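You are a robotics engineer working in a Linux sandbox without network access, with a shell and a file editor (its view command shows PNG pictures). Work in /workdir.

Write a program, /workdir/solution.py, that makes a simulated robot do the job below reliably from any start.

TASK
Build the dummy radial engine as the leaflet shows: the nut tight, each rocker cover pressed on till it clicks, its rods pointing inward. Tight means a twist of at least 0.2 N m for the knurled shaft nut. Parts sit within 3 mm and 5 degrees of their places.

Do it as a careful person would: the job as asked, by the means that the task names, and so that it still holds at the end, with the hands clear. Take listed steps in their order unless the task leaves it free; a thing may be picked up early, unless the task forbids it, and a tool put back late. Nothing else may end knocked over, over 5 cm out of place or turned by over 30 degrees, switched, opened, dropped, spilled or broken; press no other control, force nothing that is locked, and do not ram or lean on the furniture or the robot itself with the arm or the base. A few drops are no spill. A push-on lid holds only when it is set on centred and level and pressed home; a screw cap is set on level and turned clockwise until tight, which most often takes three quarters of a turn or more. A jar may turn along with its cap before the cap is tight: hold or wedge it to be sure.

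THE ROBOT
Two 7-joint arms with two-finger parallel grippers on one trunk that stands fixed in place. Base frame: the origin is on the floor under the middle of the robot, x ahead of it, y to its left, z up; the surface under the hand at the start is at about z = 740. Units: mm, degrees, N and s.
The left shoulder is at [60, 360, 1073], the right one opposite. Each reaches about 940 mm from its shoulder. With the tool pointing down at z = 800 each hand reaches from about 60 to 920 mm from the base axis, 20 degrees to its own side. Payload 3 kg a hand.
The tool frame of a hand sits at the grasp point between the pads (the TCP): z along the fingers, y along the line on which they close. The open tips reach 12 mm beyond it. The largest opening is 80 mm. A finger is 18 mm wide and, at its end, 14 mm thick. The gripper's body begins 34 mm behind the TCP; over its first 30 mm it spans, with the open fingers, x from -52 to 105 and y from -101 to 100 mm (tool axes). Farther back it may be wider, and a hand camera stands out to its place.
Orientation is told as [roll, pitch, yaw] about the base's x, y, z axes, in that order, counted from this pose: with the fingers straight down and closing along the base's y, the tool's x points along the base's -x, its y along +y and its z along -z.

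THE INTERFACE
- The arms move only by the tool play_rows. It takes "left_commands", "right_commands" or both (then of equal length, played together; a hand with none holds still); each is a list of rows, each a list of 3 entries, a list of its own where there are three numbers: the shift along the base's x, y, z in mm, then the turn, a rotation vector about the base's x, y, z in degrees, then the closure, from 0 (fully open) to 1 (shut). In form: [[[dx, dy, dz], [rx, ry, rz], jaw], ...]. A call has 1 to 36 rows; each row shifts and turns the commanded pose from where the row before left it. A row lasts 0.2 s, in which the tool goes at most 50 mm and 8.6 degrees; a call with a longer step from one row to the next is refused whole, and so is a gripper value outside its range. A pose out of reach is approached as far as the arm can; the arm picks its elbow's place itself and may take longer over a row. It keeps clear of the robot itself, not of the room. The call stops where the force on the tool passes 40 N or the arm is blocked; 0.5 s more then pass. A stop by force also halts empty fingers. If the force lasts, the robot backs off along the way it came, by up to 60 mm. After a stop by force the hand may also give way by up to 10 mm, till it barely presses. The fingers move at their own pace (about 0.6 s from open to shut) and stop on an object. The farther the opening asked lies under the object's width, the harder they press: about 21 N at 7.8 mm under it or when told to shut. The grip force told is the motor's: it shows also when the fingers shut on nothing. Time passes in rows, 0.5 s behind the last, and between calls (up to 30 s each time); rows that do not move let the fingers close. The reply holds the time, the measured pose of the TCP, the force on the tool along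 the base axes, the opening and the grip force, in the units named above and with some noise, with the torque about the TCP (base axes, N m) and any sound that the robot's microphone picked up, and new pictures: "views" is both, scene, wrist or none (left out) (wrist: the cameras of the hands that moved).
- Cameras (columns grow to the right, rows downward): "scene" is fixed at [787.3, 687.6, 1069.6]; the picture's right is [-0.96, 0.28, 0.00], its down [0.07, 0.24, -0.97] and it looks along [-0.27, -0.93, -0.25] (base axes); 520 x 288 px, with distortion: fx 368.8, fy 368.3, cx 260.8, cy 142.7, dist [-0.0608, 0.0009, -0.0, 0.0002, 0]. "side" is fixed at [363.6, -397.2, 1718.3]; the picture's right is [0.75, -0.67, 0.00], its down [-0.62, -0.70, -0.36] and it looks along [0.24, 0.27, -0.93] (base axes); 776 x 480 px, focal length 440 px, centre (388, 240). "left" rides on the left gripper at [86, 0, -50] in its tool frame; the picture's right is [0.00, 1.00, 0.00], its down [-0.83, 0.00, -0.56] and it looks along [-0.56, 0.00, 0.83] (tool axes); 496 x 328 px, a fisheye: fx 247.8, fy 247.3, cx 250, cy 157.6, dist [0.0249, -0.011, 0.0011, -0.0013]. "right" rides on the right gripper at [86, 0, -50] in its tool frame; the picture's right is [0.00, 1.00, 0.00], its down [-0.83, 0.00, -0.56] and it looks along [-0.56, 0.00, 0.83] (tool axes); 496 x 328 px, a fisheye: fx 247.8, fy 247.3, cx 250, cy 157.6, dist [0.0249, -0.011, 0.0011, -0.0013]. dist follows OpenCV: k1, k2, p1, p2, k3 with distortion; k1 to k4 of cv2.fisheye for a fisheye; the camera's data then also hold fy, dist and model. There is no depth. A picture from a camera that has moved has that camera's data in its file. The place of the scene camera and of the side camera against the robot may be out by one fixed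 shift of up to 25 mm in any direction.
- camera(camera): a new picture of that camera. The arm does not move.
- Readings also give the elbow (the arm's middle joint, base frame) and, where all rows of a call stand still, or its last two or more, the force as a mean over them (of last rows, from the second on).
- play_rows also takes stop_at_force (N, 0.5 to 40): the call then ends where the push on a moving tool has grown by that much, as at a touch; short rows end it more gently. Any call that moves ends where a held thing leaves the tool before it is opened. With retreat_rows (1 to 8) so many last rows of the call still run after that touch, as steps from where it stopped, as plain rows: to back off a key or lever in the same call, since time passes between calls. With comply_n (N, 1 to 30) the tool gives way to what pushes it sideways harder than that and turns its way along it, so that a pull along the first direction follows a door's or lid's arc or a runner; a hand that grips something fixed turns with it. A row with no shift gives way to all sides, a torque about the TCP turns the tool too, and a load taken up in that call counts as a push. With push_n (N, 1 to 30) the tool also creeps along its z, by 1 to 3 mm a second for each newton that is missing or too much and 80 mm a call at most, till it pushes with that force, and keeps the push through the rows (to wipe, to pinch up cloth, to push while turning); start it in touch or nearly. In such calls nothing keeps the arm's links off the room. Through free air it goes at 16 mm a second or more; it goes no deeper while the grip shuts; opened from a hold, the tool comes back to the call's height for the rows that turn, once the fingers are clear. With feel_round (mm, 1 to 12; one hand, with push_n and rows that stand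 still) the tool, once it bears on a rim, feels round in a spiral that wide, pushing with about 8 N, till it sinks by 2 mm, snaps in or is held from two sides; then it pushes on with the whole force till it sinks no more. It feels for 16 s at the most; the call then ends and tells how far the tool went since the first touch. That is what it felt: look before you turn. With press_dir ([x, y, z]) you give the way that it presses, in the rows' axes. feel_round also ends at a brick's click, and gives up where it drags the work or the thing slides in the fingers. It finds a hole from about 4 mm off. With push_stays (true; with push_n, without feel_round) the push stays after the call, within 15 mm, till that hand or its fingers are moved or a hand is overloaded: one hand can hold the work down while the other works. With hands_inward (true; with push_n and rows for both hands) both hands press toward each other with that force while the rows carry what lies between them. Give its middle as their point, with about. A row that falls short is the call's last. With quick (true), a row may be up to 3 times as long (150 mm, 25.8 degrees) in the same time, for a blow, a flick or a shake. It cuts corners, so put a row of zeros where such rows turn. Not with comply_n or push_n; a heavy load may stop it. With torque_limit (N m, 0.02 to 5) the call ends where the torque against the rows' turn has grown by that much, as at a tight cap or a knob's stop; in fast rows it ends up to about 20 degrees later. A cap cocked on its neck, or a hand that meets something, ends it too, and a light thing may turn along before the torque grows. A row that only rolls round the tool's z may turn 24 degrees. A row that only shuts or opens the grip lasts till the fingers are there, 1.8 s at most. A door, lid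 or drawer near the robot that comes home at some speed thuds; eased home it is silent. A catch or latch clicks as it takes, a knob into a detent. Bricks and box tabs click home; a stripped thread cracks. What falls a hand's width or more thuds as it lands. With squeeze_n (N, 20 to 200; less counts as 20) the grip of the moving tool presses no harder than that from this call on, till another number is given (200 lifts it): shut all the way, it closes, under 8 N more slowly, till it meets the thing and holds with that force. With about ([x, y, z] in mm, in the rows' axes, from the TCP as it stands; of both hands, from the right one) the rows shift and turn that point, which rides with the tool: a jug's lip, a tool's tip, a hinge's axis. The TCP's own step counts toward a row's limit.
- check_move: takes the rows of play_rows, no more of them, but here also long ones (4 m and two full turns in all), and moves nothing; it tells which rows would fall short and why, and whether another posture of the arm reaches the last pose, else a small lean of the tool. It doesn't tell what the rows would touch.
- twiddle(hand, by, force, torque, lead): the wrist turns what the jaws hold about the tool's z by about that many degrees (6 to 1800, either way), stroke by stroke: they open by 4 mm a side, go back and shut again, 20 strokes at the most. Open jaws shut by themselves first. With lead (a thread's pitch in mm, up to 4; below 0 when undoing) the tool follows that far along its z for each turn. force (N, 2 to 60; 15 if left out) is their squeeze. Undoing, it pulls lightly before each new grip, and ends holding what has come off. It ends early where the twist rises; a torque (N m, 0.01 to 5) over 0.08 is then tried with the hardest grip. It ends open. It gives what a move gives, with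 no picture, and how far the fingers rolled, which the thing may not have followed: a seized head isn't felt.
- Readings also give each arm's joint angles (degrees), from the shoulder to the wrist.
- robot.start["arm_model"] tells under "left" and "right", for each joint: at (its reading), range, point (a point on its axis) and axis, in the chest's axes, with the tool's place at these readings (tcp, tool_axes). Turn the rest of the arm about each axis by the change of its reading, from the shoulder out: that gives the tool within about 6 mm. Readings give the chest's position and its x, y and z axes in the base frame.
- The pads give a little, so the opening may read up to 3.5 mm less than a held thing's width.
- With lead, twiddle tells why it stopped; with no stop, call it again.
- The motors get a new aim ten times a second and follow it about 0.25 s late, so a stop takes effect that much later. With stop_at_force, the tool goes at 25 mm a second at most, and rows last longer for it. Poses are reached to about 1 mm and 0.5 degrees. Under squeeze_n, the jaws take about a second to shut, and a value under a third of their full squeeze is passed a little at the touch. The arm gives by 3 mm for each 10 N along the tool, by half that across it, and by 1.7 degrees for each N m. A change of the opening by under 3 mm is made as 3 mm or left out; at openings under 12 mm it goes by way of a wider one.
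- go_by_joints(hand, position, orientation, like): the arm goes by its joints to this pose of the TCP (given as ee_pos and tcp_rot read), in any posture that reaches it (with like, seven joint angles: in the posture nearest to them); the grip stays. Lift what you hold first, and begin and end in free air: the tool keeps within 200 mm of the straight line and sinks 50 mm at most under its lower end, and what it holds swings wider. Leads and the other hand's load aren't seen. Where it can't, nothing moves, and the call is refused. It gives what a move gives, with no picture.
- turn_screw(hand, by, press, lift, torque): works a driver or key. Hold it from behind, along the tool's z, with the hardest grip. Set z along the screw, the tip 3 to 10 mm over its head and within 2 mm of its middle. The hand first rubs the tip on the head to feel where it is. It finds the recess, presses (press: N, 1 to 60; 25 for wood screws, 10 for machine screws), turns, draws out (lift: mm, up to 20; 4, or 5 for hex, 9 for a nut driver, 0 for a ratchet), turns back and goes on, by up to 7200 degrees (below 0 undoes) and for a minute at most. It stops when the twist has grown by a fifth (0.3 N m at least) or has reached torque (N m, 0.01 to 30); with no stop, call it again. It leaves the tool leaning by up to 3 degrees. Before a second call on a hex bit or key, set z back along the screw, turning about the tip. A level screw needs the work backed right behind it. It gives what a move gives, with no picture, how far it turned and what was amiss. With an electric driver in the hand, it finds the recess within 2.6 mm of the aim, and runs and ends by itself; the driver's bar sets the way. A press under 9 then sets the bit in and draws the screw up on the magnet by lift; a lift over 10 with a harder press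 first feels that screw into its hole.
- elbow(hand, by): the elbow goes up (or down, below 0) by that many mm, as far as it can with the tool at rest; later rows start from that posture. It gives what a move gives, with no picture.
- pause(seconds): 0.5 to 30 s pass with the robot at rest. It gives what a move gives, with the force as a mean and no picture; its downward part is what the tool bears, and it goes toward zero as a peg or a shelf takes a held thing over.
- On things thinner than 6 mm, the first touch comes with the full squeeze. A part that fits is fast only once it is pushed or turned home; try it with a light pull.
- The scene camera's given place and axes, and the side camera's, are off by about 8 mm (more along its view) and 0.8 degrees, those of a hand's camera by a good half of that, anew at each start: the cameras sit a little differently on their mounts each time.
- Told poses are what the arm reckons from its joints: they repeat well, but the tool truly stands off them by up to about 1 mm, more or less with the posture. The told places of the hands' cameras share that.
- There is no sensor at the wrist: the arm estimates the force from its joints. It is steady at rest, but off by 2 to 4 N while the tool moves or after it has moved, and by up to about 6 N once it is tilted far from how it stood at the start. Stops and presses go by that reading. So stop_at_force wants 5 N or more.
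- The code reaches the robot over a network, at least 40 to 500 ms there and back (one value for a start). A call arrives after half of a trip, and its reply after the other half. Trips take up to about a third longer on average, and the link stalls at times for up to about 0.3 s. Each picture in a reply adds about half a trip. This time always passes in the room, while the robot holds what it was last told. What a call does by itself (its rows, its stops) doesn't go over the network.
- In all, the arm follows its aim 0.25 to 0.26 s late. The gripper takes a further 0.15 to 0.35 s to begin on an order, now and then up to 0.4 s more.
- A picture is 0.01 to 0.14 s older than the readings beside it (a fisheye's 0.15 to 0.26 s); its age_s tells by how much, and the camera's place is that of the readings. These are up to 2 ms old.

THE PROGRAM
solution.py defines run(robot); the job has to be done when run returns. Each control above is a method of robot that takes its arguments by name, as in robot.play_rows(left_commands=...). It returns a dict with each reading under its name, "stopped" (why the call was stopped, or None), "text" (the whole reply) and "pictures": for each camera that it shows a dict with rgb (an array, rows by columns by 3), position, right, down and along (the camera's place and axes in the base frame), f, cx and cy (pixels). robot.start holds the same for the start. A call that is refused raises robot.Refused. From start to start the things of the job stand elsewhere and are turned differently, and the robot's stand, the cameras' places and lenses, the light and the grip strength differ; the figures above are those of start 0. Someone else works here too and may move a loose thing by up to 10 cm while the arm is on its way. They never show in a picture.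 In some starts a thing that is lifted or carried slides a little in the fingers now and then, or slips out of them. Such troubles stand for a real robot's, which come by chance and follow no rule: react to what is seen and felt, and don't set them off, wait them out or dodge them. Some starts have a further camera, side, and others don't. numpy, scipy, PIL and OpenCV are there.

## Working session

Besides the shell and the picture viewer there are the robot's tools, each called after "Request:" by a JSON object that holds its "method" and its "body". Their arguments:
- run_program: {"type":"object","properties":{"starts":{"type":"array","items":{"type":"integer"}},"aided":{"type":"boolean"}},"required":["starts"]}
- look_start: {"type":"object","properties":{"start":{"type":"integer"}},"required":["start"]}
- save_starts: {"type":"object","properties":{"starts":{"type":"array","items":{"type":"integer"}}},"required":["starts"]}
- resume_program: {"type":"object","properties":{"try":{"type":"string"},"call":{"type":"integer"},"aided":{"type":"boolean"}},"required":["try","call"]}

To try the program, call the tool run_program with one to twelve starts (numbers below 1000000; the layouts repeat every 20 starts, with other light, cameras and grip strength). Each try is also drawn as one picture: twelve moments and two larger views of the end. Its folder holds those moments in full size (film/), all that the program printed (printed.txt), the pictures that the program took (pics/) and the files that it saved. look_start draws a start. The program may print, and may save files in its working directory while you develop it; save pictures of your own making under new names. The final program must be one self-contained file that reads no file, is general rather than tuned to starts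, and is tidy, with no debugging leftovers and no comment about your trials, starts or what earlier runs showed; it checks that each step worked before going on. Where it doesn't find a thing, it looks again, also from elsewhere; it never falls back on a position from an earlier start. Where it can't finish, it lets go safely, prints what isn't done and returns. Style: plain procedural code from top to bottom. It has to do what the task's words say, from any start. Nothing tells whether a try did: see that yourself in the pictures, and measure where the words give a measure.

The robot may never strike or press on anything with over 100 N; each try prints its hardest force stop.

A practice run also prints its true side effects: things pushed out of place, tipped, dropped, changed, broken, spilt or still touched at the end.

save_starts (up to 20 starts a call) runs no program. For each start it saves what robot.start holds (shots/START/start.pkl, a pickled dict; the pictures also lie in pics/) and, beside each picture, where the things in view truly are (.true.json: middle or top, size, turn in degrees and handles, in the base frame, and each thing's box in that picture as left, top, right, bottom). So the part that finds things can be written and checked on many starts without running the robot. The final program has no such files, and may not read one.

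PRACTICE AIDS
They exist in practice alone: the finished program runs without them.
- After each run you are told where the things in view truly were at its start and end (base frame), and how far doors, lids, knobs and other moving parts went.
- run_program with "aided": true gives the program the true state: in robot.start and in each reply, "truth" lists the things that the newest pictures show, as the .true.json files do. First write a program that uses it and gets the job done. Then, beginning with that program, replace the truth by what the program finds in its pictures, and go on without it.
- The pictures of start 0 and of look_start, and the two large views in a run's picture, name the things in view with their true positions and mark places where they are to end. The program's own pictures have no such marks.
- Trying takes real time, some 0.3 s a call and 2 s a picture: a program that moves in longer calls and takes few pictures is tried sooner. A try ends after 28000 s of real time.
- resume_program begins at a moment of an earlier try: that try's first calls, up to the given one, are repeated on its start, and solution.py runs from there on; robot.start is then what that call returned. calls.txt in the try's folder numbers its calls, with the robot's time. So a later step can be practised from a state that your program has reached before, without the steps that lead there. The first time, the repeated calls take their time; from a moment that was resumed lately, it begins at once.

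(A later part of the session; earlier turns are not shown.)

```bash
cd /workdir; cat src/b.py; cat rp.py; cat cmp.py; cat mk.py
```

```text
# Keeping clear

def obstacles(job, besides=None):
    """Points on everything that is known to stand on the bench."""
    things = [(item.part, item.place) for item in job.loose if item is not besides]
    things += [] if job.plate is None else [(job.engine, job.plate)]
    return np.vstack([job.leaflet, job.clutter] + [apply(place, thing.cloud) for thing, place in things])


def corners_of(boxes):
    return np.array([box(*bounds) for bounds in boxes])


def gap(points, tool, boxes):
    """The least distance between these points and these boxes, which ride with the hand."""
    near = apply(inv(tool), points[np.abs(points - apply(tool, (0, 0, 100)))[:, :2].max(1) < 180])[:, None]
    outside = np.maximum(np.maximum(boxes[:, ::2] - near, near - boxes[:, 1::2]), 0)
    return np.linalg.norm(outside, axis=-1).min(initial=50)


def clearance(job, points, tool, opening):
    """The least gap between the hand and these points, the wall and the table."""
    boxes = hand_boxes(opening)
    corners = apply(tool, corners_of(boxes))
    return min(gap(points, tool, boxes), corners[..., 1].min() - job.wall, corners[2:, :, 2].min() - TABLE)


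# Moving an arm

def make_arm(robot, hand):
    joints = robot.start["arm_model"][hand]
    chest = pose(*robot.start["chest position"])
    tool = pose(*joints["tcp"])
    tool[:3, :3] = np.transpose(joints["tool_axes"]) * [-1, 1, -1]
    arm = Record(robot=robot, hand=hand, side=1 if hand == "left" else -1, rest=np.array(joints["at"]),
                 pivots=apply(chest, joints["point"]), axes=np.array(joints["axis"]), rest_tool=chest @ tool,
                 limits=np.transpose(joints["range"]), mount=np.eye(4), jaw=0.0, clicks=0, load=None, parked=False,
                 barred=[])
    take_readings(arm, robot.start)
    arm.aim = arm.tool
    return arm


def take_readings(arm, reply):
    roll, pitch, yaw = reply[arm.hand + "_tcp_rot"]
    arm.tool = pose(*reply[arm.hand + "_ee_pos"], yaw, pitch, roll)
    arm.angles = np.array(reply[arm.hand + "_joint angles"])
    arm.opening, arm.grip = reply[arm.hand + "_opening"], reply[arm.hand + "_grasp_force"]
    arm.push, arm.twist = reply[arm.hand + "_force"][2], reply[arm.hand + "_wrist_torque"][2]
    arm.clicks += reply.get("heard", "").count("snap") - reply.get("heard", "").count("pop")
    arm.stopped, arm.picture = reply["stopped"], (reply.get("pictures") or {}).get(arm.hand)
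    if arm.stopped:
        arm.aim = arm.tool


def forward(arm, angles):
    """The hand's pose at these joint angles, and a point on each joint's axis with that axis."""
    link, pivots, axes = np.eye(4), [], []
    for pivot, axis, turn in zip(arm.pivots, arm.axes, angles - arm.rest):
        pivots.append(apply(link, pivot))
        axes.append(link[:3, :3] @ axis)
        joint = nudge([0, 0, 0, *axis * turn])
        joint[:3, 3] = pivot - joint[:3, :3] @ pivot
        link = link @ joint
    return link @ arm.rest_tool, np.array(pivots), np.array(axes)


def solve(arm, goal, guess):
    """The joint angles for this pose near the guessed ones, with the third joint left as it is; or None."""
    angles, free = np.array(guess, float), [0, 1, 3, 4, 5, 6]
    for _ in range(14):
        tool, pivots, axes = forward(arm, angles)
        error = between(tool, goal)
        if np.abs(error).max() < 0.5:
            return angles
        rates = np.hstack([np.radians(np.cross(axes, tool[:3, 3] - pivots)), axes])[free].T
        step = np.linalg.lstsq(rates, error, rcond=None)[0]
        angles[free] += step * min(1, 35 / np.abs(step).max())
    return None


def off_the_wall(job, pivots, axes):
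    """Whether the elbow and the wrist keep clear of the wall."""
    across = min(abs(axes[3, 1]), 1)
    return min(pivots[3, 1] - 111 * across - 60 * np.sqrt(1 - across ** 2), pivots[5, 1] - 60) > job.wall + 10


def comfortable(job, arm, angles):
    """Whether this posture keeps off the joints' limits, the wall, the bench and the other arm's parking place."""
    if angles is None or (np.minimum(angles - arm.limits[0], arm.limits[1] - angles) < JOINT_MARGINS).any():
        return False
    _, pivots, axes = forward(arm, angles)
    limb = np.linspace(pivots[3], pivots[5:], 6).reshape(-1, 3)
    other = np.add(PARKING[-arm.side], np.linspace(0, (0, 0, 280), 6))
    return (angles[3] > 40 and off_the_wall(job, pivots, axes) and pivots[5, 2] > TABLE + 160
            and np.linalg.norm(limb[:, None] - other, axis=-1).min() > 200)


def staging(job, goal, height=CRUISE, off_wall=140):
    """The pose above goal, at least this high and this far from the wall, at which a swing begins or ends."""
    x, y, z = goal[:3, 3]
    if z < CRUISE:
        x = min(max(x, 420), job.leaflet_foot - 25)
    return pose(x, max(y, job.wall + off_wall), max(z, height)) @ pose(*-goal[:3, 3]) @ goal


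def folds_too_far(arm, goal, staged):
    """Whether the elbow joint meets its limit above goal, where the wrist passes closest to the shoulder."""
    passing = staged if staged[3] < 145 else solve(arm, at_height(goal, max(goal[2, 3], TABLE + 120)), staged)
    return passing is None or passing[3] > arm.limits[1, 3] - 1.5


def posture(job, arm, goal):
    """Joint angles at the staging pose from which the arm gets to goal without flipping its wrist, or None."""
    stage, reach = staging(job, goal), goal[:2, 3] - arm.pivots[0, :2]
    if np.hypot(*reach) > 850 or any(alike(stage, barred, 15) for barred in arm.barred):
        return None
    heading = -arm.side * np.degrees(np.arctan2(reach[1], reach[0]))
    wrist = (heading + arm.side * np.degrees(np.arctan2(-goal[0, 1], goal[1, 1])) + 225) % 360 - 225
    for swing in (0, 25, -25, 50, -50):
        angles = solve(arm, goal, [heading - swing, 20, swing, 125, 0, 35, wrist])
        if angles is None and np.hypot(*reach) > 600:
            return None
        staged = solve(arm, stage, angles) if comfortable(job, arm, angles) else None
        if not comfortable(job, arm, staged) or folds_too_far(arm, goal, staged):
            continue
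        if abs(staged[4] - angles[4]) < 50 or abs(staged[5] * np.sin(np.radians(staged[4]))) < 4:
            return staged
    return None


def rows_through(arm, goals, pace, turn_pace=8.0):
    rows = []
    for goal in goals:
        step = between(arm.aim, goal)
        count = int(max(np.linalg.norm(step[:3]) / pace, np.linalg.norm(step[3:]) / turn_pace)) + 1
        rows += [[(step[:3] / count).tolist(), (step[3:] / count).tolist(), arm.jaw]] * count
        arm.aim = goal
    return rows


def play(arm, rows, views="none", **options):
    take_readings(arm, arm.robot.play_rows(**{arm.hand + "_commands": rows}, views=views, **options))
    if arm.load and arm.opening < arm.load.opening - 8:
        part, arm.load = arm.load.part, None
        raise Mishap(f"the {part.name} slipped out of the fingers")


def still(arm, count):
    return [[[0, 0, 0], [0, 0, 0], arm.jaw]] * count


def move(arm, *goals, pace=35.0, settle=0, **options):
    """Goes through these poses in straight lines at pace mm a row; tells whether it got there without a stop."""
    arm.parked = False
    play(arm, rows_through(arm, goals, pace) + still(arm, settle), **options)
    return not arm.stopped


def set_opening(arm, opening, **options):
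    arm.jaw = 1 - opening / 80
    play(arm, still(arm, 2), **options)


def look(arm, goal):
    """Goes to goal and takes a picture at rest."""
    if not move(arm, goal, settle=3, views="wrist"):
        raise Mishap(f"the {arm.hand} arm was stopped on its way")
    if apart(arm.tool, goal) > 2:
        arm.aim = arm.tool
    return make_view(arm.picture, arm.hand, arm.tool, arm.opening, arm.mount)


def go_by_joints(arm, goal, angles):
    """Tells whether the arm found a way to this pose and posture."""
    try:
        reply = arm.robot.go_by_joints(hand=arm.hand, position=goal[:3, 3].tolist(), like=angles.tolist(),
                                       orientation=Rotation.from_matrix(goal[:3, :3]).as_euler("xyz", True).tolist())
    except arm.robot.Refused:
        return False
    arm.aim, arm.parked = goal, False
    take_readings(arm, reply)
    if arm.stopped:
        play(arm, still(arm, 1))
        raise Mishap(f"the {arm.hand} arm was stopped on its way")
    return True


def swing_ends(job, arm, goal, angles):
    """The lowest staging poses between which the hand swings clear; a load is carried low, so as not to fall far."""
    points, boxes = obstacles(job), hand_boxes(80)
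    if arm.load:
        load = apply(arm.load.held, arm.load.part.cloud)
        boxes = np.vstack([hand_boxes(arm.opening), np.c_[load.min(0), load.max(0)].ravel()])
    for off_wall, height in lattice((140, 200, 260), np.arange(TABLE + 65 if arm.load else CRUISE, CRUISE + 61, 10)):
        start, stage = staging(job, arm.aim, height, off_wall), staging(job, goal, height, off_wall)
        first, last = solve(arm, start, arm.angles), solve(arm, stage, angles)
        if first is None or not comfortable(job, arm, last):
            continue
        swing = np.array([forward(arm, posed)[0] for posed in np.linspace(first, last, 40)])
        _, side, low = np.min([apply(tool, corners_of(boxes)).min((0, 1)) for tool in swing], axis=0)
        level = [np.linspace(above, at_height(end, above[2, 3]), 5) for end, above in ((arm.aim, start), (goal, stage))]
        if (side > job.wall + 12 and low > TABLE + 42
                and all(gap(points, tool, boxes) > 12 for tool in np.vstack([swing] + level))):
            return start, stage
    return staging(job, arm.aim, CRUISE + 60, 200), staging(job, goal, CRUISE + 60, 200)


def go_round_about(job, arm, stage, angles):
    """Tries to get to stage by way of high, upright poses; a flipped wrist is turned back in small steps."""
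    first, last = (pose(*end[:2, 3], max(end[2, 3], CRUISE) + 50, yaw_of(end)) for end in (arm.aim, stage))
    go_by_joints(arm, first, arm.angles)
    for steps in range(8, 0, -1):
        if go_by_joints(arm, forward(arm, EASY_POSTURE)[0], EASY_POSTURE):
            break
        like = arm.angles + (EASY_POSTURE - arm.angles) / steps
        go_by_joints(arm, staging(job, forward(arm, like)[0], CRUISE, 200), like)
    go_by_joints(arm, last, angles)
    return go_by_joints(arm, stage, angles)


def swing_to(job, arm, goal):
    """Takes the hand up and by its joints to a staging pose of goal."""
    angles = posture(job, arm, goal)
    if angles is None:
        raise Mishap(f"the {arm.hand} arm does not reach a place")
    start, stage = swing_ends(job, arm, goal, angles)
    if apart(arm.aim, start) > 1 and not move(arm, at_height(arm.aim, start[2, 3]), start):
        raise Mishap(f"the {arm.hand} arm was stopped on its way up")
    clear = all(off_the_wall(job, *forward(arm, like)[1:]) for like in np.linspace(arm.angles, angles, 10)[1:-1])
    if not ((clear and go_by_joints(arm, stage, angles)) or go_round_about(job, arm, stage, angles)):
        if apart(goal, pose(*PARKING[arm.side])) > 1:
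            arm.barred.append(staging(job, goal))
        raise Mishap(f"the {arm.hand} arm found no way")


def park(job, arm):
    if not arm.parked:
        swing_to(job, arm, pose(*PARKING[arm.side]))
        arm.parked = True


def travel(job, arm, goal):
    """Clears the other arm out of the way and brings this one above goal."""
    for other in job.arms:
        if other is not arm:
            park(job, other)
    swing_to(job, arm, goal)
"""Offline replay of a tape with the current source (or the run's own with own=True)."""
from off import *
import io,contextlib
class End(BaseException): pass
def tape(run):
    f=open(f'/workdir/runs/{run}/tape.pkl','rb'); T=[]
    while True:
        try: T.append(pickle.load(f))
        except Exception: return T
def replay(run,upto=10**6,own=False):
    T=tape(run)
    class Taped:
        offline=True; Refused=KeyError; start=T[0][2]; fits=[]; n=0
        def __getattr__(s,name):
            def call(**kw):
                if name=='go_by_joints' and s.n+1<len(T) and T[s.n+1][0]==name and np.abs(np.subtract(T[s.n+1][1]['position'],kw['position'])).max()>20: raise KeyError('refused')
                s.n+=1
                if s.n>=min(len(T),upto+1) or T[s.n][0]!=name: raise End()
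                return T[s.n][2]
            return call
    src=open(f'/workdir/runs/{run}/solution.py').read().split('\n\n\n_run = run')[0]+'\n' if own else open('/workdir/main.py').read()
    G={'__name__':'x'}; exec(src+open('/workdir/wrap.txt').read().replace('REPLAY_HERE','[]'),G); r=Taped(); out=io.StringIO()
    with contextlib.redirect_stdout(out):
        try: G['run'](r)
        except End: pass
    r.log=out.getvalue(); r.G=G
    return r
def fitsheet(r,sel,out='v/m1.png',size=260,cols=6):
    ims=[]
    for n,v,part,pl,q,free in r.fits:
        if sel(n,getattr(part,'name','engine'),q):
            v.free=free; ims.append(draw(v,part,pl,size,text=f"#{n} {getattr(part,'name','engine')[:3]} {q:.2f}"))
    sheet(ims,out,cols); print(len(ims))
def pics(run,ns,out='v/m1.png',cols=3):
    T=tape(run); ims=[]
    for n in ns:
        for p in T[n][2]['pictures'].values():
            im=(255*(p['rgb'][::-1,::-1,::-1]/255.)**0.8).astype(np.uint8).copy(); cv2.putText(im,str(n),(5,18),0,0.6,(255,255,255),2); ims.append(im)
    sheet(ims,out,cols)
"""cmp.py run: replay with the current source and compare the commands with the tape's."""
from rp import *
import sys
run=sys.argv[1]; T=tape(run); worst=[0,None]
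def flat(kw): 
    out=[]
    def go(v):
        if isinstance(v,(list,tuple)): [go(x) for x in v]
        elif isinstance(v,(int,float,np.floating)): out.append(float(v))
    go([kw[k] for k in sorted(kw)]); return np.array(out)
class Taped:
    Refused=KeyError; start=T[0][2]; n=0
    def __getattr__(s,name):
        def call(**kw):
            s.n+=1
            if s.n>=len(T) or T[s.n][0]!=name: print('diverged at',s.n,name); raise End()
            a,b=flat(kw),flat(T[s.n][1])
            if a.shape!=b.shape or np.abs(a-b).max()>0.05: print('differs at',s.n,name,a.shape,b.shape, a.shape==b.shape and np.abs(a-b).max()); raise End()
            return T[s.n][2]
        return call
r=Taped(); t=time.time()
try: main.run(r)
except End: pass
print(run,'calls',r.n,'of',len(T)-1,'%.0f s'%(time.time()-t))
"""mk.py [run_dir N] : dev solution (optionally replaying a tape up to call N); mk.py final: the plain program."""
import sys,off
src=open('main.py').read()
if sys.argv[1:]==['final']: open('solution.py','w').write(src); sys.exit()
rep='[]'
if sys.argv[1:] and sys.argv[1].endswith('.txt'): src+='\n\n'+open(sys.argv.pop(1)).read()
if len(sys.argv)>2: rep=f'(lambda f: [pickle.load(f) for _ in range({int(sys.argv[2])+1})])(open("/workdir/runs/{sys.argv[1]}/tape.pkl", "rb"))'
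open('solution.py','w').write(src+open('wrap.txt').read().replace('REPLAY_HERE',rep))
```

```bash
cd /workdir; cat src/d.py; grep -n "seat 0" -A25 runs/038_start173/log.txt | head -60 | cut -c1-220
```

```text
# Looking the bench over

def look_past_load(job, arm, goal):
    travel(job, arm, goal)
    arm.jaw = 1.0 if arm.load else 0.0
    view = look(arm, goal)
    if arm.load:
        blank_out(view, apply(view.tool @ arm.load.held, arm.load.part.cloud), view.free)
    return view


def look_from_first(job, arm, goals):
    """A list with the picture from the first of these poses that the arm can take up, if there is one."""
    points = obstacles(job)
    for goal in goals:
        if clearance(job, points, goal, 80) > 15 and posture(job, arm, goal) is not None:
            return [look_past_load(job, arm, goal)]
    return []


def survey_views(job):
    """Pictures of the whole mat and its surroundings, from other places each time; the arm with a load goes last."""
    views, middle = [], job.mat[:, 1].mean()
    shift = pose(*[(0, 0, 0), (30, 40, 0), (-30, -30, 30), (0, 60, 60)][job.surveys % 4])
    job.surveys += 1
    for arm in sorted(job.arms, key=lambda arm: arm.load is not None):
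        inner = middle + (130 if arm.side > 0 else -90)
        outer = middle + 310 if arm.side > 0 else max(middle - 250, job.wall + 160)
        for ahead, y, pitch in ((60, outer, 20), (260, outer, 8), (260, inner, 8), (60, inner, 20)):
            wish = shift @ pose(job.mat[0, 0] + ahead, y, TABLE + 260, pitch=pitch) @ pose(86, 0, -50)
            views += look_from_first(job, arm, [pose(-back) @ wish for back in range(0, 200, 20)])
    return views


def views_around(job, arm, centre):
    """Yields close pictures of this point from several sides."""
    toward = (arm.pivots[0] - centre) * [1, 1, 0]
    toward /= np.linalg.norm(toward)
    for yaw, height, x, y in ((0, 165, -10, 70), (0, 125, 20, -70), (90, 155, 10, 60), (90, 125, 30, -50),
                              (180, 125, 20, -60), (180, 165, -10, 60)):
        wish = pose(*centre + (0, 0, height), -arm.side * yaw) @ pose(x, y)
        yield from look_from_first(job, arm, [pose(*toward * back) @ wish for back in range(0, 120, 20)])


def read_room(job, views):
    """Finds the mat and what the hands must keep clear of."""
    top = overhead(views, job.loose)
    job.mat = find_mat(top)
    job.wall, job.leaflet, job.clutter = find_wall(top, job.mat), find_leaflet(top, job.mat), find_clutter(top, job.mat)
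    job.leaflet_foot = job.leaflet[:, 0].min(initial=1000)


def locate_engine(job, views):
    job.plate, quality = find_engine(views, job.mat, job.engine)
    if quality < 0.5:
        raise Mishap("the engine is not in sight")


def locate_parts(job, views):
    """Notes the loose parts that stand where they were known to; returns the others, which want a closer look."""
    carried = [arm.load.part for arm in job.arms if arm.load]
    found = find_parts(views, [part for part in KIT for _ in open_seats(job, part)[carried.count(part):]], job.plate)
    job.loose = [item for item in found if any(
        other.part is item.part and any(alike(place, other.place, 8) for place in turned(item.part, item.place))
        for other in job.loose)]
    return [item for item in found if item not in job.loose]


def fit_mount(views, plate):
    """How the camera truly sits, from views of the bare plate; with the plate's pose and the misfit in pixels."""
    matches = []
    for view in views:
        points, normal, weight, _ = seen_edges(view, PLATE, view.plate)
        uv = project(view, apply(view.plate, points))
        offset, strength = edge_offsets(view, uv, normal, 1.5)
        matches.append((view, points, normal, (uv * normal).sum(1) + offset, np.sqrt(weight * strength / 4)))

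    def misfit(x):
        errors = [x / [10, 10, 10, 1, 1, 1, 50, 50, 50]]
        for view, points, normal, measured, trust in matches:
            view.camera = view.told @ nudge(x[:6])
            uv = project(view, apply(plate @ pose(x[6], x[7], 0, x[8]), points))
            errors.append(trust * ((uv * normal).sum(1) - measured))
        return np.concatenate(errors)

    result = least_squares(misfit, np.zeros(9), loss="soft_l1", f_scale=0.3)
    x, trust = result.x, sum(match[4].sum() for match in matches)
    return nudge(x[:6]), plate @ pose(x[6], x[7], 0, x[8]), np.abs(result.fun[9:]).sum() / trust


def calibrate(job, arm):
    """Measures the hand camera's place by looking at the bare plate from several sides."""
    views = []
    for view in views_around(job, arm, job.plate[:3, 3]):
        view.plate, quality = fit(view, PLATE, job.plate, (20, 20, 20, 0, 0, 3), (5, 5, 10, 1, 1, 2))
        if quality < 0.55:
            raise Mishap("the plate is not where it was")
        views.append(view)
    if len(views) < 4:
        raise RuntimeError(f"the {arm.hand} arm cannot look at the plate from all sides")
    mount, plate, misfit = fit_mount(views, job.plate)
    if misfit > 0.8:
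        raise Mishap("the views of the plate do not agree")
    arm.mount, job.plate = mount, plate


def see_engine(job, view):
    """The engine's pose as this view shows it."""
    plate, quality = fit(view, job.engine, job.plate, (7, 7, 0, 0, 0, 12), (3, 3, 1, 0.15, 0.15, 4))
    if quality < 0.5:
        raise Mishap("the engine is not where it was")
    job.plate = pose(*plate[:2, 3], TABLE, yaw_of(plate))
    return plate


def see_seat(job, view, part, seat):
    """Where this seat is; a cover's seat goes by its cylinder, as far as that has play on its pegs."""
    place = at_height(see_engine(job, view) @ seat, TABLE + seat[2, 3])
    if part is COVER:
        head = pose(z=COVER.seats[0][2, 3] - DECK)
        cylinder, quality = fit(view, CYLINDER, place @ inv(head), (1.5, 1.5, 0, 0, 0, 1.5), (1, 1, 0, 0, 0, 1))
        if quality > CYLINDER.sure and np.hypot(*between(place, cylinder @ head)[:2]) < 1.1:
            place = cylinder @ head
    return pose(*place[:3, 3], yaw_of(place))


def is_home(part, seat, place):
    """Whether a part at this place sits on this seat; a cover may still want pressing and the nut may be run down."""
    error = between(np.eye(4), inv(seat) @ place)
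    return (np.hypot(*error[:2]) < 3 and -9 < error[2] < (5.5 if part is COVER else 3)
            and tilt_of(place) < 6 and abs(error[5]) * part.keyed < 6)


def see_seated(view, part, seat):
    """The part's pose if this view shows it home on this seat, else None."""
    home, quality = fit(view, part, seat, (1.5, 1.5, 0, 0, 0, 1.5), (1, 1, 0.5, 0.3, 0.3, 1))
    span = (4, 4, 4, 0, 8, 6) if part.keyed else (2, 2, 8, 0, 0, 0)
    astray, better = fit(view, part, raised(seat, span[2]), span, (3, 3, 4, 4, 4, 4))
    if better > quality + 0.08:
        home, quality = astray, better
    return home if quality > part.sure + 0.05 * (part is CYLINDER) and is_home(part, seat, home) else None


def close_views(job, spot):
    """Pictures of this spot from several sides, by the arm that is nearer, or by both if that gives too few."""
    views = []
    for arm in sorted(job.arms, key=lambda arm: np.linalg.norm(spot - arm.pivots[0]) + 100 * arm.parked):
        if len(views) < 4:
            views += views_around(job, arm, spot - (0, 0, 8))
    return views


def clearest(views, spot, count):
    around = spot + box(-20, 20, -20, 20, 0, 0)
    return sorted(views, key=lambda view: np.linalg.norm(view.camera[:3, 3] - spot)
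                  / (sample(view.free, project(view, around)).mean() + 0.01))[:count]


def inspect_seats(job, part):
    """Strikes those parts of this kind off the mounted ones that are no longer home. Returns its pictures."""
    views, kept = close_views(job, job.plate[:3, 3] + (0, 0, 40)), []
    for view in views:
        view.plate = fit(view, job.engine, job.plate, (7, 7, 0, 0, 0, 6), (3, 3, 1, 0.15, 0.15, 4))[0]
    for other, seat in job.mounted:
        near = clearest(views, apply(job.plate @ seat, other.middle), 3)
        if other is not part or sum(see_seated(view, part, view.plate @ seat) is not None for view in near) >= 2:
            kept.append((other, seat))
    set_mounted(job, kept)
    return views


def known_pieces(job, part):
    """Sets of points whose hulls cover the known things that may show this part's colour."""
    things = [(HUB, job.plate)] + [(other, job.plate @ seat) for other, seat in job.mounted]
    things += [(item.part, item.place) for item in job.loose]
    fixtures = np.vstack([job.leaflet, job.clutter])[::7, None] + box(-8, 8, -30, 30, -48, 8)
    return list(np.maximum(fixtures, (0, -np.inf, TABLE))) + [
        apply(place, other.point[other.owner == piece]) for other, place in things
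        if part.colour in (other.colour, "grey") for piece in np.unique(other.owner)]


def seek(job, part, spot):
    """Looks closely for a part that lies any way up near this spot and notes it. Tells whether it is there."""
    views, known = close_views(job, spot), known_pieces(job, part)
    if len(views) < 2:
        return False
    corners = [(*spot[:2] - 45, TABLE + 2), (*spot[:2] + 45, spot[2] + 35)]
    spot = next(likely_spots(views, part, known, corners, 3), spot)
    place, quality = find_fallen(clearest(views, spot, 4), part, known, spot)
    if quality < part.sure + 0.1:
        spot = apply(place, part.core.mean(0))
        place, quality = best_fit([(place, quality), find_fallen(clearest(views, spot, 4), part, known, spot)])
    item = Record(part=part, place=place)
    taken = [centre_of(other) for other in job.loose if other.part is part or part is NUT] + [
        apply(job.plate @ seat, other.middle) for other, seat in job.mounted if other is part]
    if quality < part.sure or any(np.linalg.norm(centre_of(item) - centre) < 8 for centre in taken):
        return False
    seats = [seat for seat in open_seats(job, part) if is_home(part, job.plate @ seat, place)]
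    if seats:
        set_mounted(job, job.mounted + [(part, seats[0])])
    else:
        if tilt_of(place) < 5 and abs(place[2, 3] - TABLE) < 2.5:
            item.place = pose(*place[:2, 3], TABLE, yaw_of(place))
        job.loose.append(item)
    return True


def hunt(job, part, views, leads):
    """Seeks the missing parts of this kind at these spots, and then wherever the pictures show their colour."""
    bench = [(job.mat[0, 0] - 30, job.wall, TABLE + 2), (*job.mat[1] + (170, 230), TABLE + 95)]
    tried = []
    while missing(job, part) and len(tried) < len(leads) + 4:
        spots = chain(leads, likely_spots(views, part, known_pieces(job, part), bench, 5))
        spot = next((spot for spot in spots if all(np.linalg.norm(spot - other) > 25 for other in tried)), None)
        if spot is None:
            return
        tried.append(spot)
        seek(job, part, spot)
582:PLAN cylinder right hold 5 cost 6 w 28/42 tilt 0 from [414.71  57.04 740.  ] -178 seat 0
583-#409 753.3 rJ [432.5, 57.9, 914.5] [0.1, 32.0, -177.6] op 80.0 0.1 F [-0.4, -0.4, 1.7] T 0.27   [45, 12, 5, 133, -64, 26, -76]
584-#410 755.1 r6 [432.2, 57.7, 832.9] [0.1, 32.0, -177.7] op 42.0 0.0 F [-0.1, 1.6, 1.3] T 0.1 PIC 
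585-   fit cylinder q 0.77 [ 0.08 -0.69  0.    0.    0.    0.25] at [414.6   57.72 740.  ] -177.6
586-#411 756.1 r1 [432.5, 58.6, 803.2] [0.0, 32.1, -177.7] op 42.0 0.1 F [-0.9, 0.7, 0.6] T 0.03  
587-#412 759.0 r12 [432.5, 58.4, 757.3] [0.1, 32.0, -177.6] op 42.0 0.1 F [-1.3, -0.6, 2.7] T 0.23  
588-#413 761.0 r2 [432.5, 58.4, 757.3] [0.1, 32.0, -177.6] op 31.0 44.5 F [-1.3, -0.7, 2.7] T 0.21  
589-   carry 115.0
590-#414 762.6 r4 [432.0, 58.7, 854.9] [0.1, 32.0, -177.6] op 31.0 44.7 F [0.0, 0.7, 0.0] T -0.02  
591-#415 765.7 rJ [624.6, -125.0, 854.9] [0.1, 31.8, 4.3] op 30.8 44.5 F [0.4, 0.7, 0.9] T -0.03   [23, 45, -4, 81, 11, 85, 11]
592-#416 767.1 r4 [624.5, -124.9, 854.8] [0.1, 31.8, 4.4] op 30.8 44.1 F [0.5, 0.8, 1.0] T -0.05 PIC 
593-   fit cylinder q 0.64 [-0.07  0.56  0.4  -0.16 -0.91  0.  ] at [ 642.21 -122.97  837.31] 4.3
594-   fit cylinder q 0.66 [-0.03  0.49  0.41 -0.36 -1.03 -0.06] at [ 642.26 -123.03  837.33] 4.3
595-   fit engine q 0.77 [ 0.69  0.72 -0.26  0.04 -0.21  0.04] at [ 556.39 -129.18  739.74] 4.4
596-FREE [430.    58.   758.86] [ 0. 32.  0.] tilt 1 fall 0
597-   carry 105.0
598-#417 770.7 rJ [429.6, 58.2, 845.2] [0.2, 31.8, 0.4] op 30.8 44.1 F [0.0, 0.2, 0.4] T 0.01   [41, 33, 2, 105, 22, 68, 29]
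599-#418 771.9 r3 [430.7, 58.2, 779.7] [0.1, 32.0, -0.1] op 30.8 44.1 F [0.3, 1.0, 1.3] T -0.04  
600-#419 773.6 r6 [430.4, 57.9, 758.6] [0.1, 32.0, -0.1] op 30.8 44.6 F [0.4, -0.5, 1.7] T -0.08  
601-#420 775.0 r2 [430.5, 57.9, 758.6] [0.1, 32.0, -0.1] op 41.8 0.1 F [0.4, -0.5, 1.9] T -0.08  
602-PLAN cylinder left hold [ 0.  0. -0.] cost 8 w 28/42 tilt 0 from [447.75  58.56 740.  ] 0 RELAY
603-#421 777.4 r6 [429.8, 58.0, 915.5] [0.1, 32.0, -0.1] op 41.8 0.0 F [1.4, 0.5, 0.2] T -0.06  
604-#422 780.6 rJ [299.7, -349.8, 1139.9] [0.1, 0.1, -0.1] op 41.8 0.0 F [-0.7, -0.1, 0.8] T -0.04   [2, -61, 0, 156, 0, 85, 2]
605-#423 783.7 lJ [421.5, 58.1, 915.2] [0.1, 0.0, 0.0] op 79.8 0.0 F [-0.7, -1.2, -0.9] T 0.08   [33, 2, 6, 143, 0, 36, 40]
606-#424 785.5 l6 [421.5, 58.5, 829.5] [0.1, 0.0, 0.0] op 41.8 0.0 F [-0.5, -0.9, -0.3] T 0.02 PIC 
607-   fit cylinder q 0.74 [ 0.95 -1.12  0.    0.    0.   -0.07] at [448.7   57.44 740.  ] -0.1
--
999:PLAN cylinder right hold 5 cost 6 w 28/42 tilt 0 from [455.51  57.69 740.  ] 0 seat 0
1000-#715 1267.4 rJ [437.7, 58.5, 915.3] [-0.2, 31.9, -0.3] op 79.8 0.0 F [-0.5, -0.4, 0.5] T 0.0   [41, 27, 0, 103, 21, 76, 32]
1001-#716 1269.2 r6 [437.8, 57.9, 833.0] [-0.1, 32.1, -0.5] op 41.8 0.0 F [1.1, 0.6, 1.5] T 0.05 PIC 
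1002-   fit cylinder q 0.63 [-0.28  1.05  0.    0.    0.    0.49] at [455.23  58.74 740.  ] 0.2
1003-#717 1270.2 r1 [437.7, 58.5, 803.5] [0.1, 32.1, 0.3] op 41.8 0.1 F [1.0, -0.7, 0.9] T -0.05  
1004-#718 1273.2 r12 [437.6, 58.7, 756.9] [0.1, 32.0, 0.3] op 41.8 0.0 F [1.4, 0.6, 1.2] T 0.24  
1005-#719 1275.1 r2 [437.5, 58.7, 756.8] [0.1, 32.0, 0.3] op 31.0 44.8 F [1.3, 0.6, 1.2] T 0.2  
1006-   carry 115.0
1007-#720 1276.8 r4 [437.2, 58.7, 854.1] [0.1, 32.0, 0.3] op 31.0 44.8 F [1.4, -0.8, 0.2] T -0.22  
1008-#721 1279.0 rJ [625.2, -125.2, 855.3] [0.2, 32.1, 4.5] op 31.0 44.5 F [1.0, -0.2, 1.8] T -0.03   [24, 46, -5, 81, 11, 86, 11]
1009-#722 1281.2 r4 [625.1, -125.1, 855.2] [0.2, 32.1, 4.5] op 31.0 45.3 F [0.6, -0.3, 2.1] T -0.05 PIC 
1010-   fit cylinder q 0.68 [-0.18  0.8   1.09 -0.17 -1.21  0.25] at [ 642.6  -122.9   838.31] 4.6
1011-   fit cylinder q 0.68 [-0.14  0.74  1.19 -0.31 -1.38  0.24] at [ 642.64 -122.97  838.42] 4.6
1012-   fit engine q 0.77 [ 0.33  0.39 -0.49  0.06 -0.23 -0.01] at [ 556.23 -129.26  739.51] 4.4
1013-FREE [430.    58.   758.11] [ 0. 34.  0.] tilt 1 fall 0
1014-   carry 105.0
1015-#723 1285.4 rJ [430.9, 57.3, 844.8] [-0.3, 34.0, 0.1] op 31.0 45.0 F [-0.2, 0.2, -0.1] T -0.01   [40, 34, 2, 103, 22, 71, 29]
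1016-#724 1287.3 r3 [430.1, 58.2, 778.4] [-0.1, 33.9, -0.2] op 31.0 44.7 F [-0.3, -0.4, 2.5] T 0.07  
1017-#725 1289.2 r6 [430.2, 58.2, 759.1] [0.0, 33.9, -0.2] op 31.0 44.9 F [-1.1, -0.4, 2.0] T 0.1  
1018-#726 1290.6 r2 [430.2, 58.2, 759.1] [0.0, 33.9, -0.2] op 42.0 0.0 F [-1.1, -0.3, 2.3] T 0.11  
1019-PLAN cylinder left hold [0. 0. 0.] cost 8 w 28/42 tilt 0 from [447.04  58.8  740.  ] 0 RELAY
1020-#727 1292.9 r6 [430.4, 58.0, 915.6] [0.0, 33.9, -0.2] op 42.0 0.1 F [0.1, 2.2, 0.8] T 0.07  
1021-#728 1296.2 rJ [299.8, -350.1, 1139.9] [0.0, 0.0, 0.0] op 42.0 0.0 F [-0.9, 1.4, 1.4] T 0.23   [2, -61, 0, 156, 0, 85, 2]
1022-#729 1299.2 lJ [420.7, 58.4, 914.8] [0.0, 0.1, 0.0] op 79.6 0.1 F [0.5, -1.7, -0.1] T 0.1   [34, 2, 6, 143, 0, 36, 40]
1023-#730 1301.0 l6 [421.2, 58.9, 828.6] [-0.1, 0.1, 0.0] op 42.6 0.0 F [0.1, -1.0, -0.7] T 0.06 PIC 
1024-   fit cylinder q 0.74 [ 2.45 -1.39  0.    0.    0.   -0.16] at [449.5   57.42 740.  ] 0.1
--
1827:PLAN cylinder right hold 0 cost 0 w 28/42 tilt 0 from [455.33  57.06 740.  ] 0 seat 0
1828-#1325 2296.0 rJ [434.4, 57.4, 915.2] [-0.1, -0.1, -179.6] op 80.0 0.1 F [0.0, -0.6, 1.5] T 0.17   [48, 14, 0, 125, 0, 41, -132]
1829-#1326 2297.8 r6 [434.3, 57.3, 831.4] [-0.1, -0.1, -179.6] op 42.0 0.0 F [-0.6, 1.3, 2.1] T 0.26 PIC 
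1830-   fit cylinder q 0.70 [-0.14  0.59  0.    0.    0.    0.12] at [455.18  57.65 740.  ] 0.2
1831-#1327 2298.9 r1 [434.0, 57.7, 800.7] [0.0, -0.1, -179.6] op 42.0 0.1 F [0.8, 1.0, 2.4] T 0.14  
1832-#1328 2301.9 r12 [434.9, 57.8, 755.4] [0.0, -0.1, -179.6] op 42.0 0.0 F [1.5, -0.3, 2.9] T 0.31  
```

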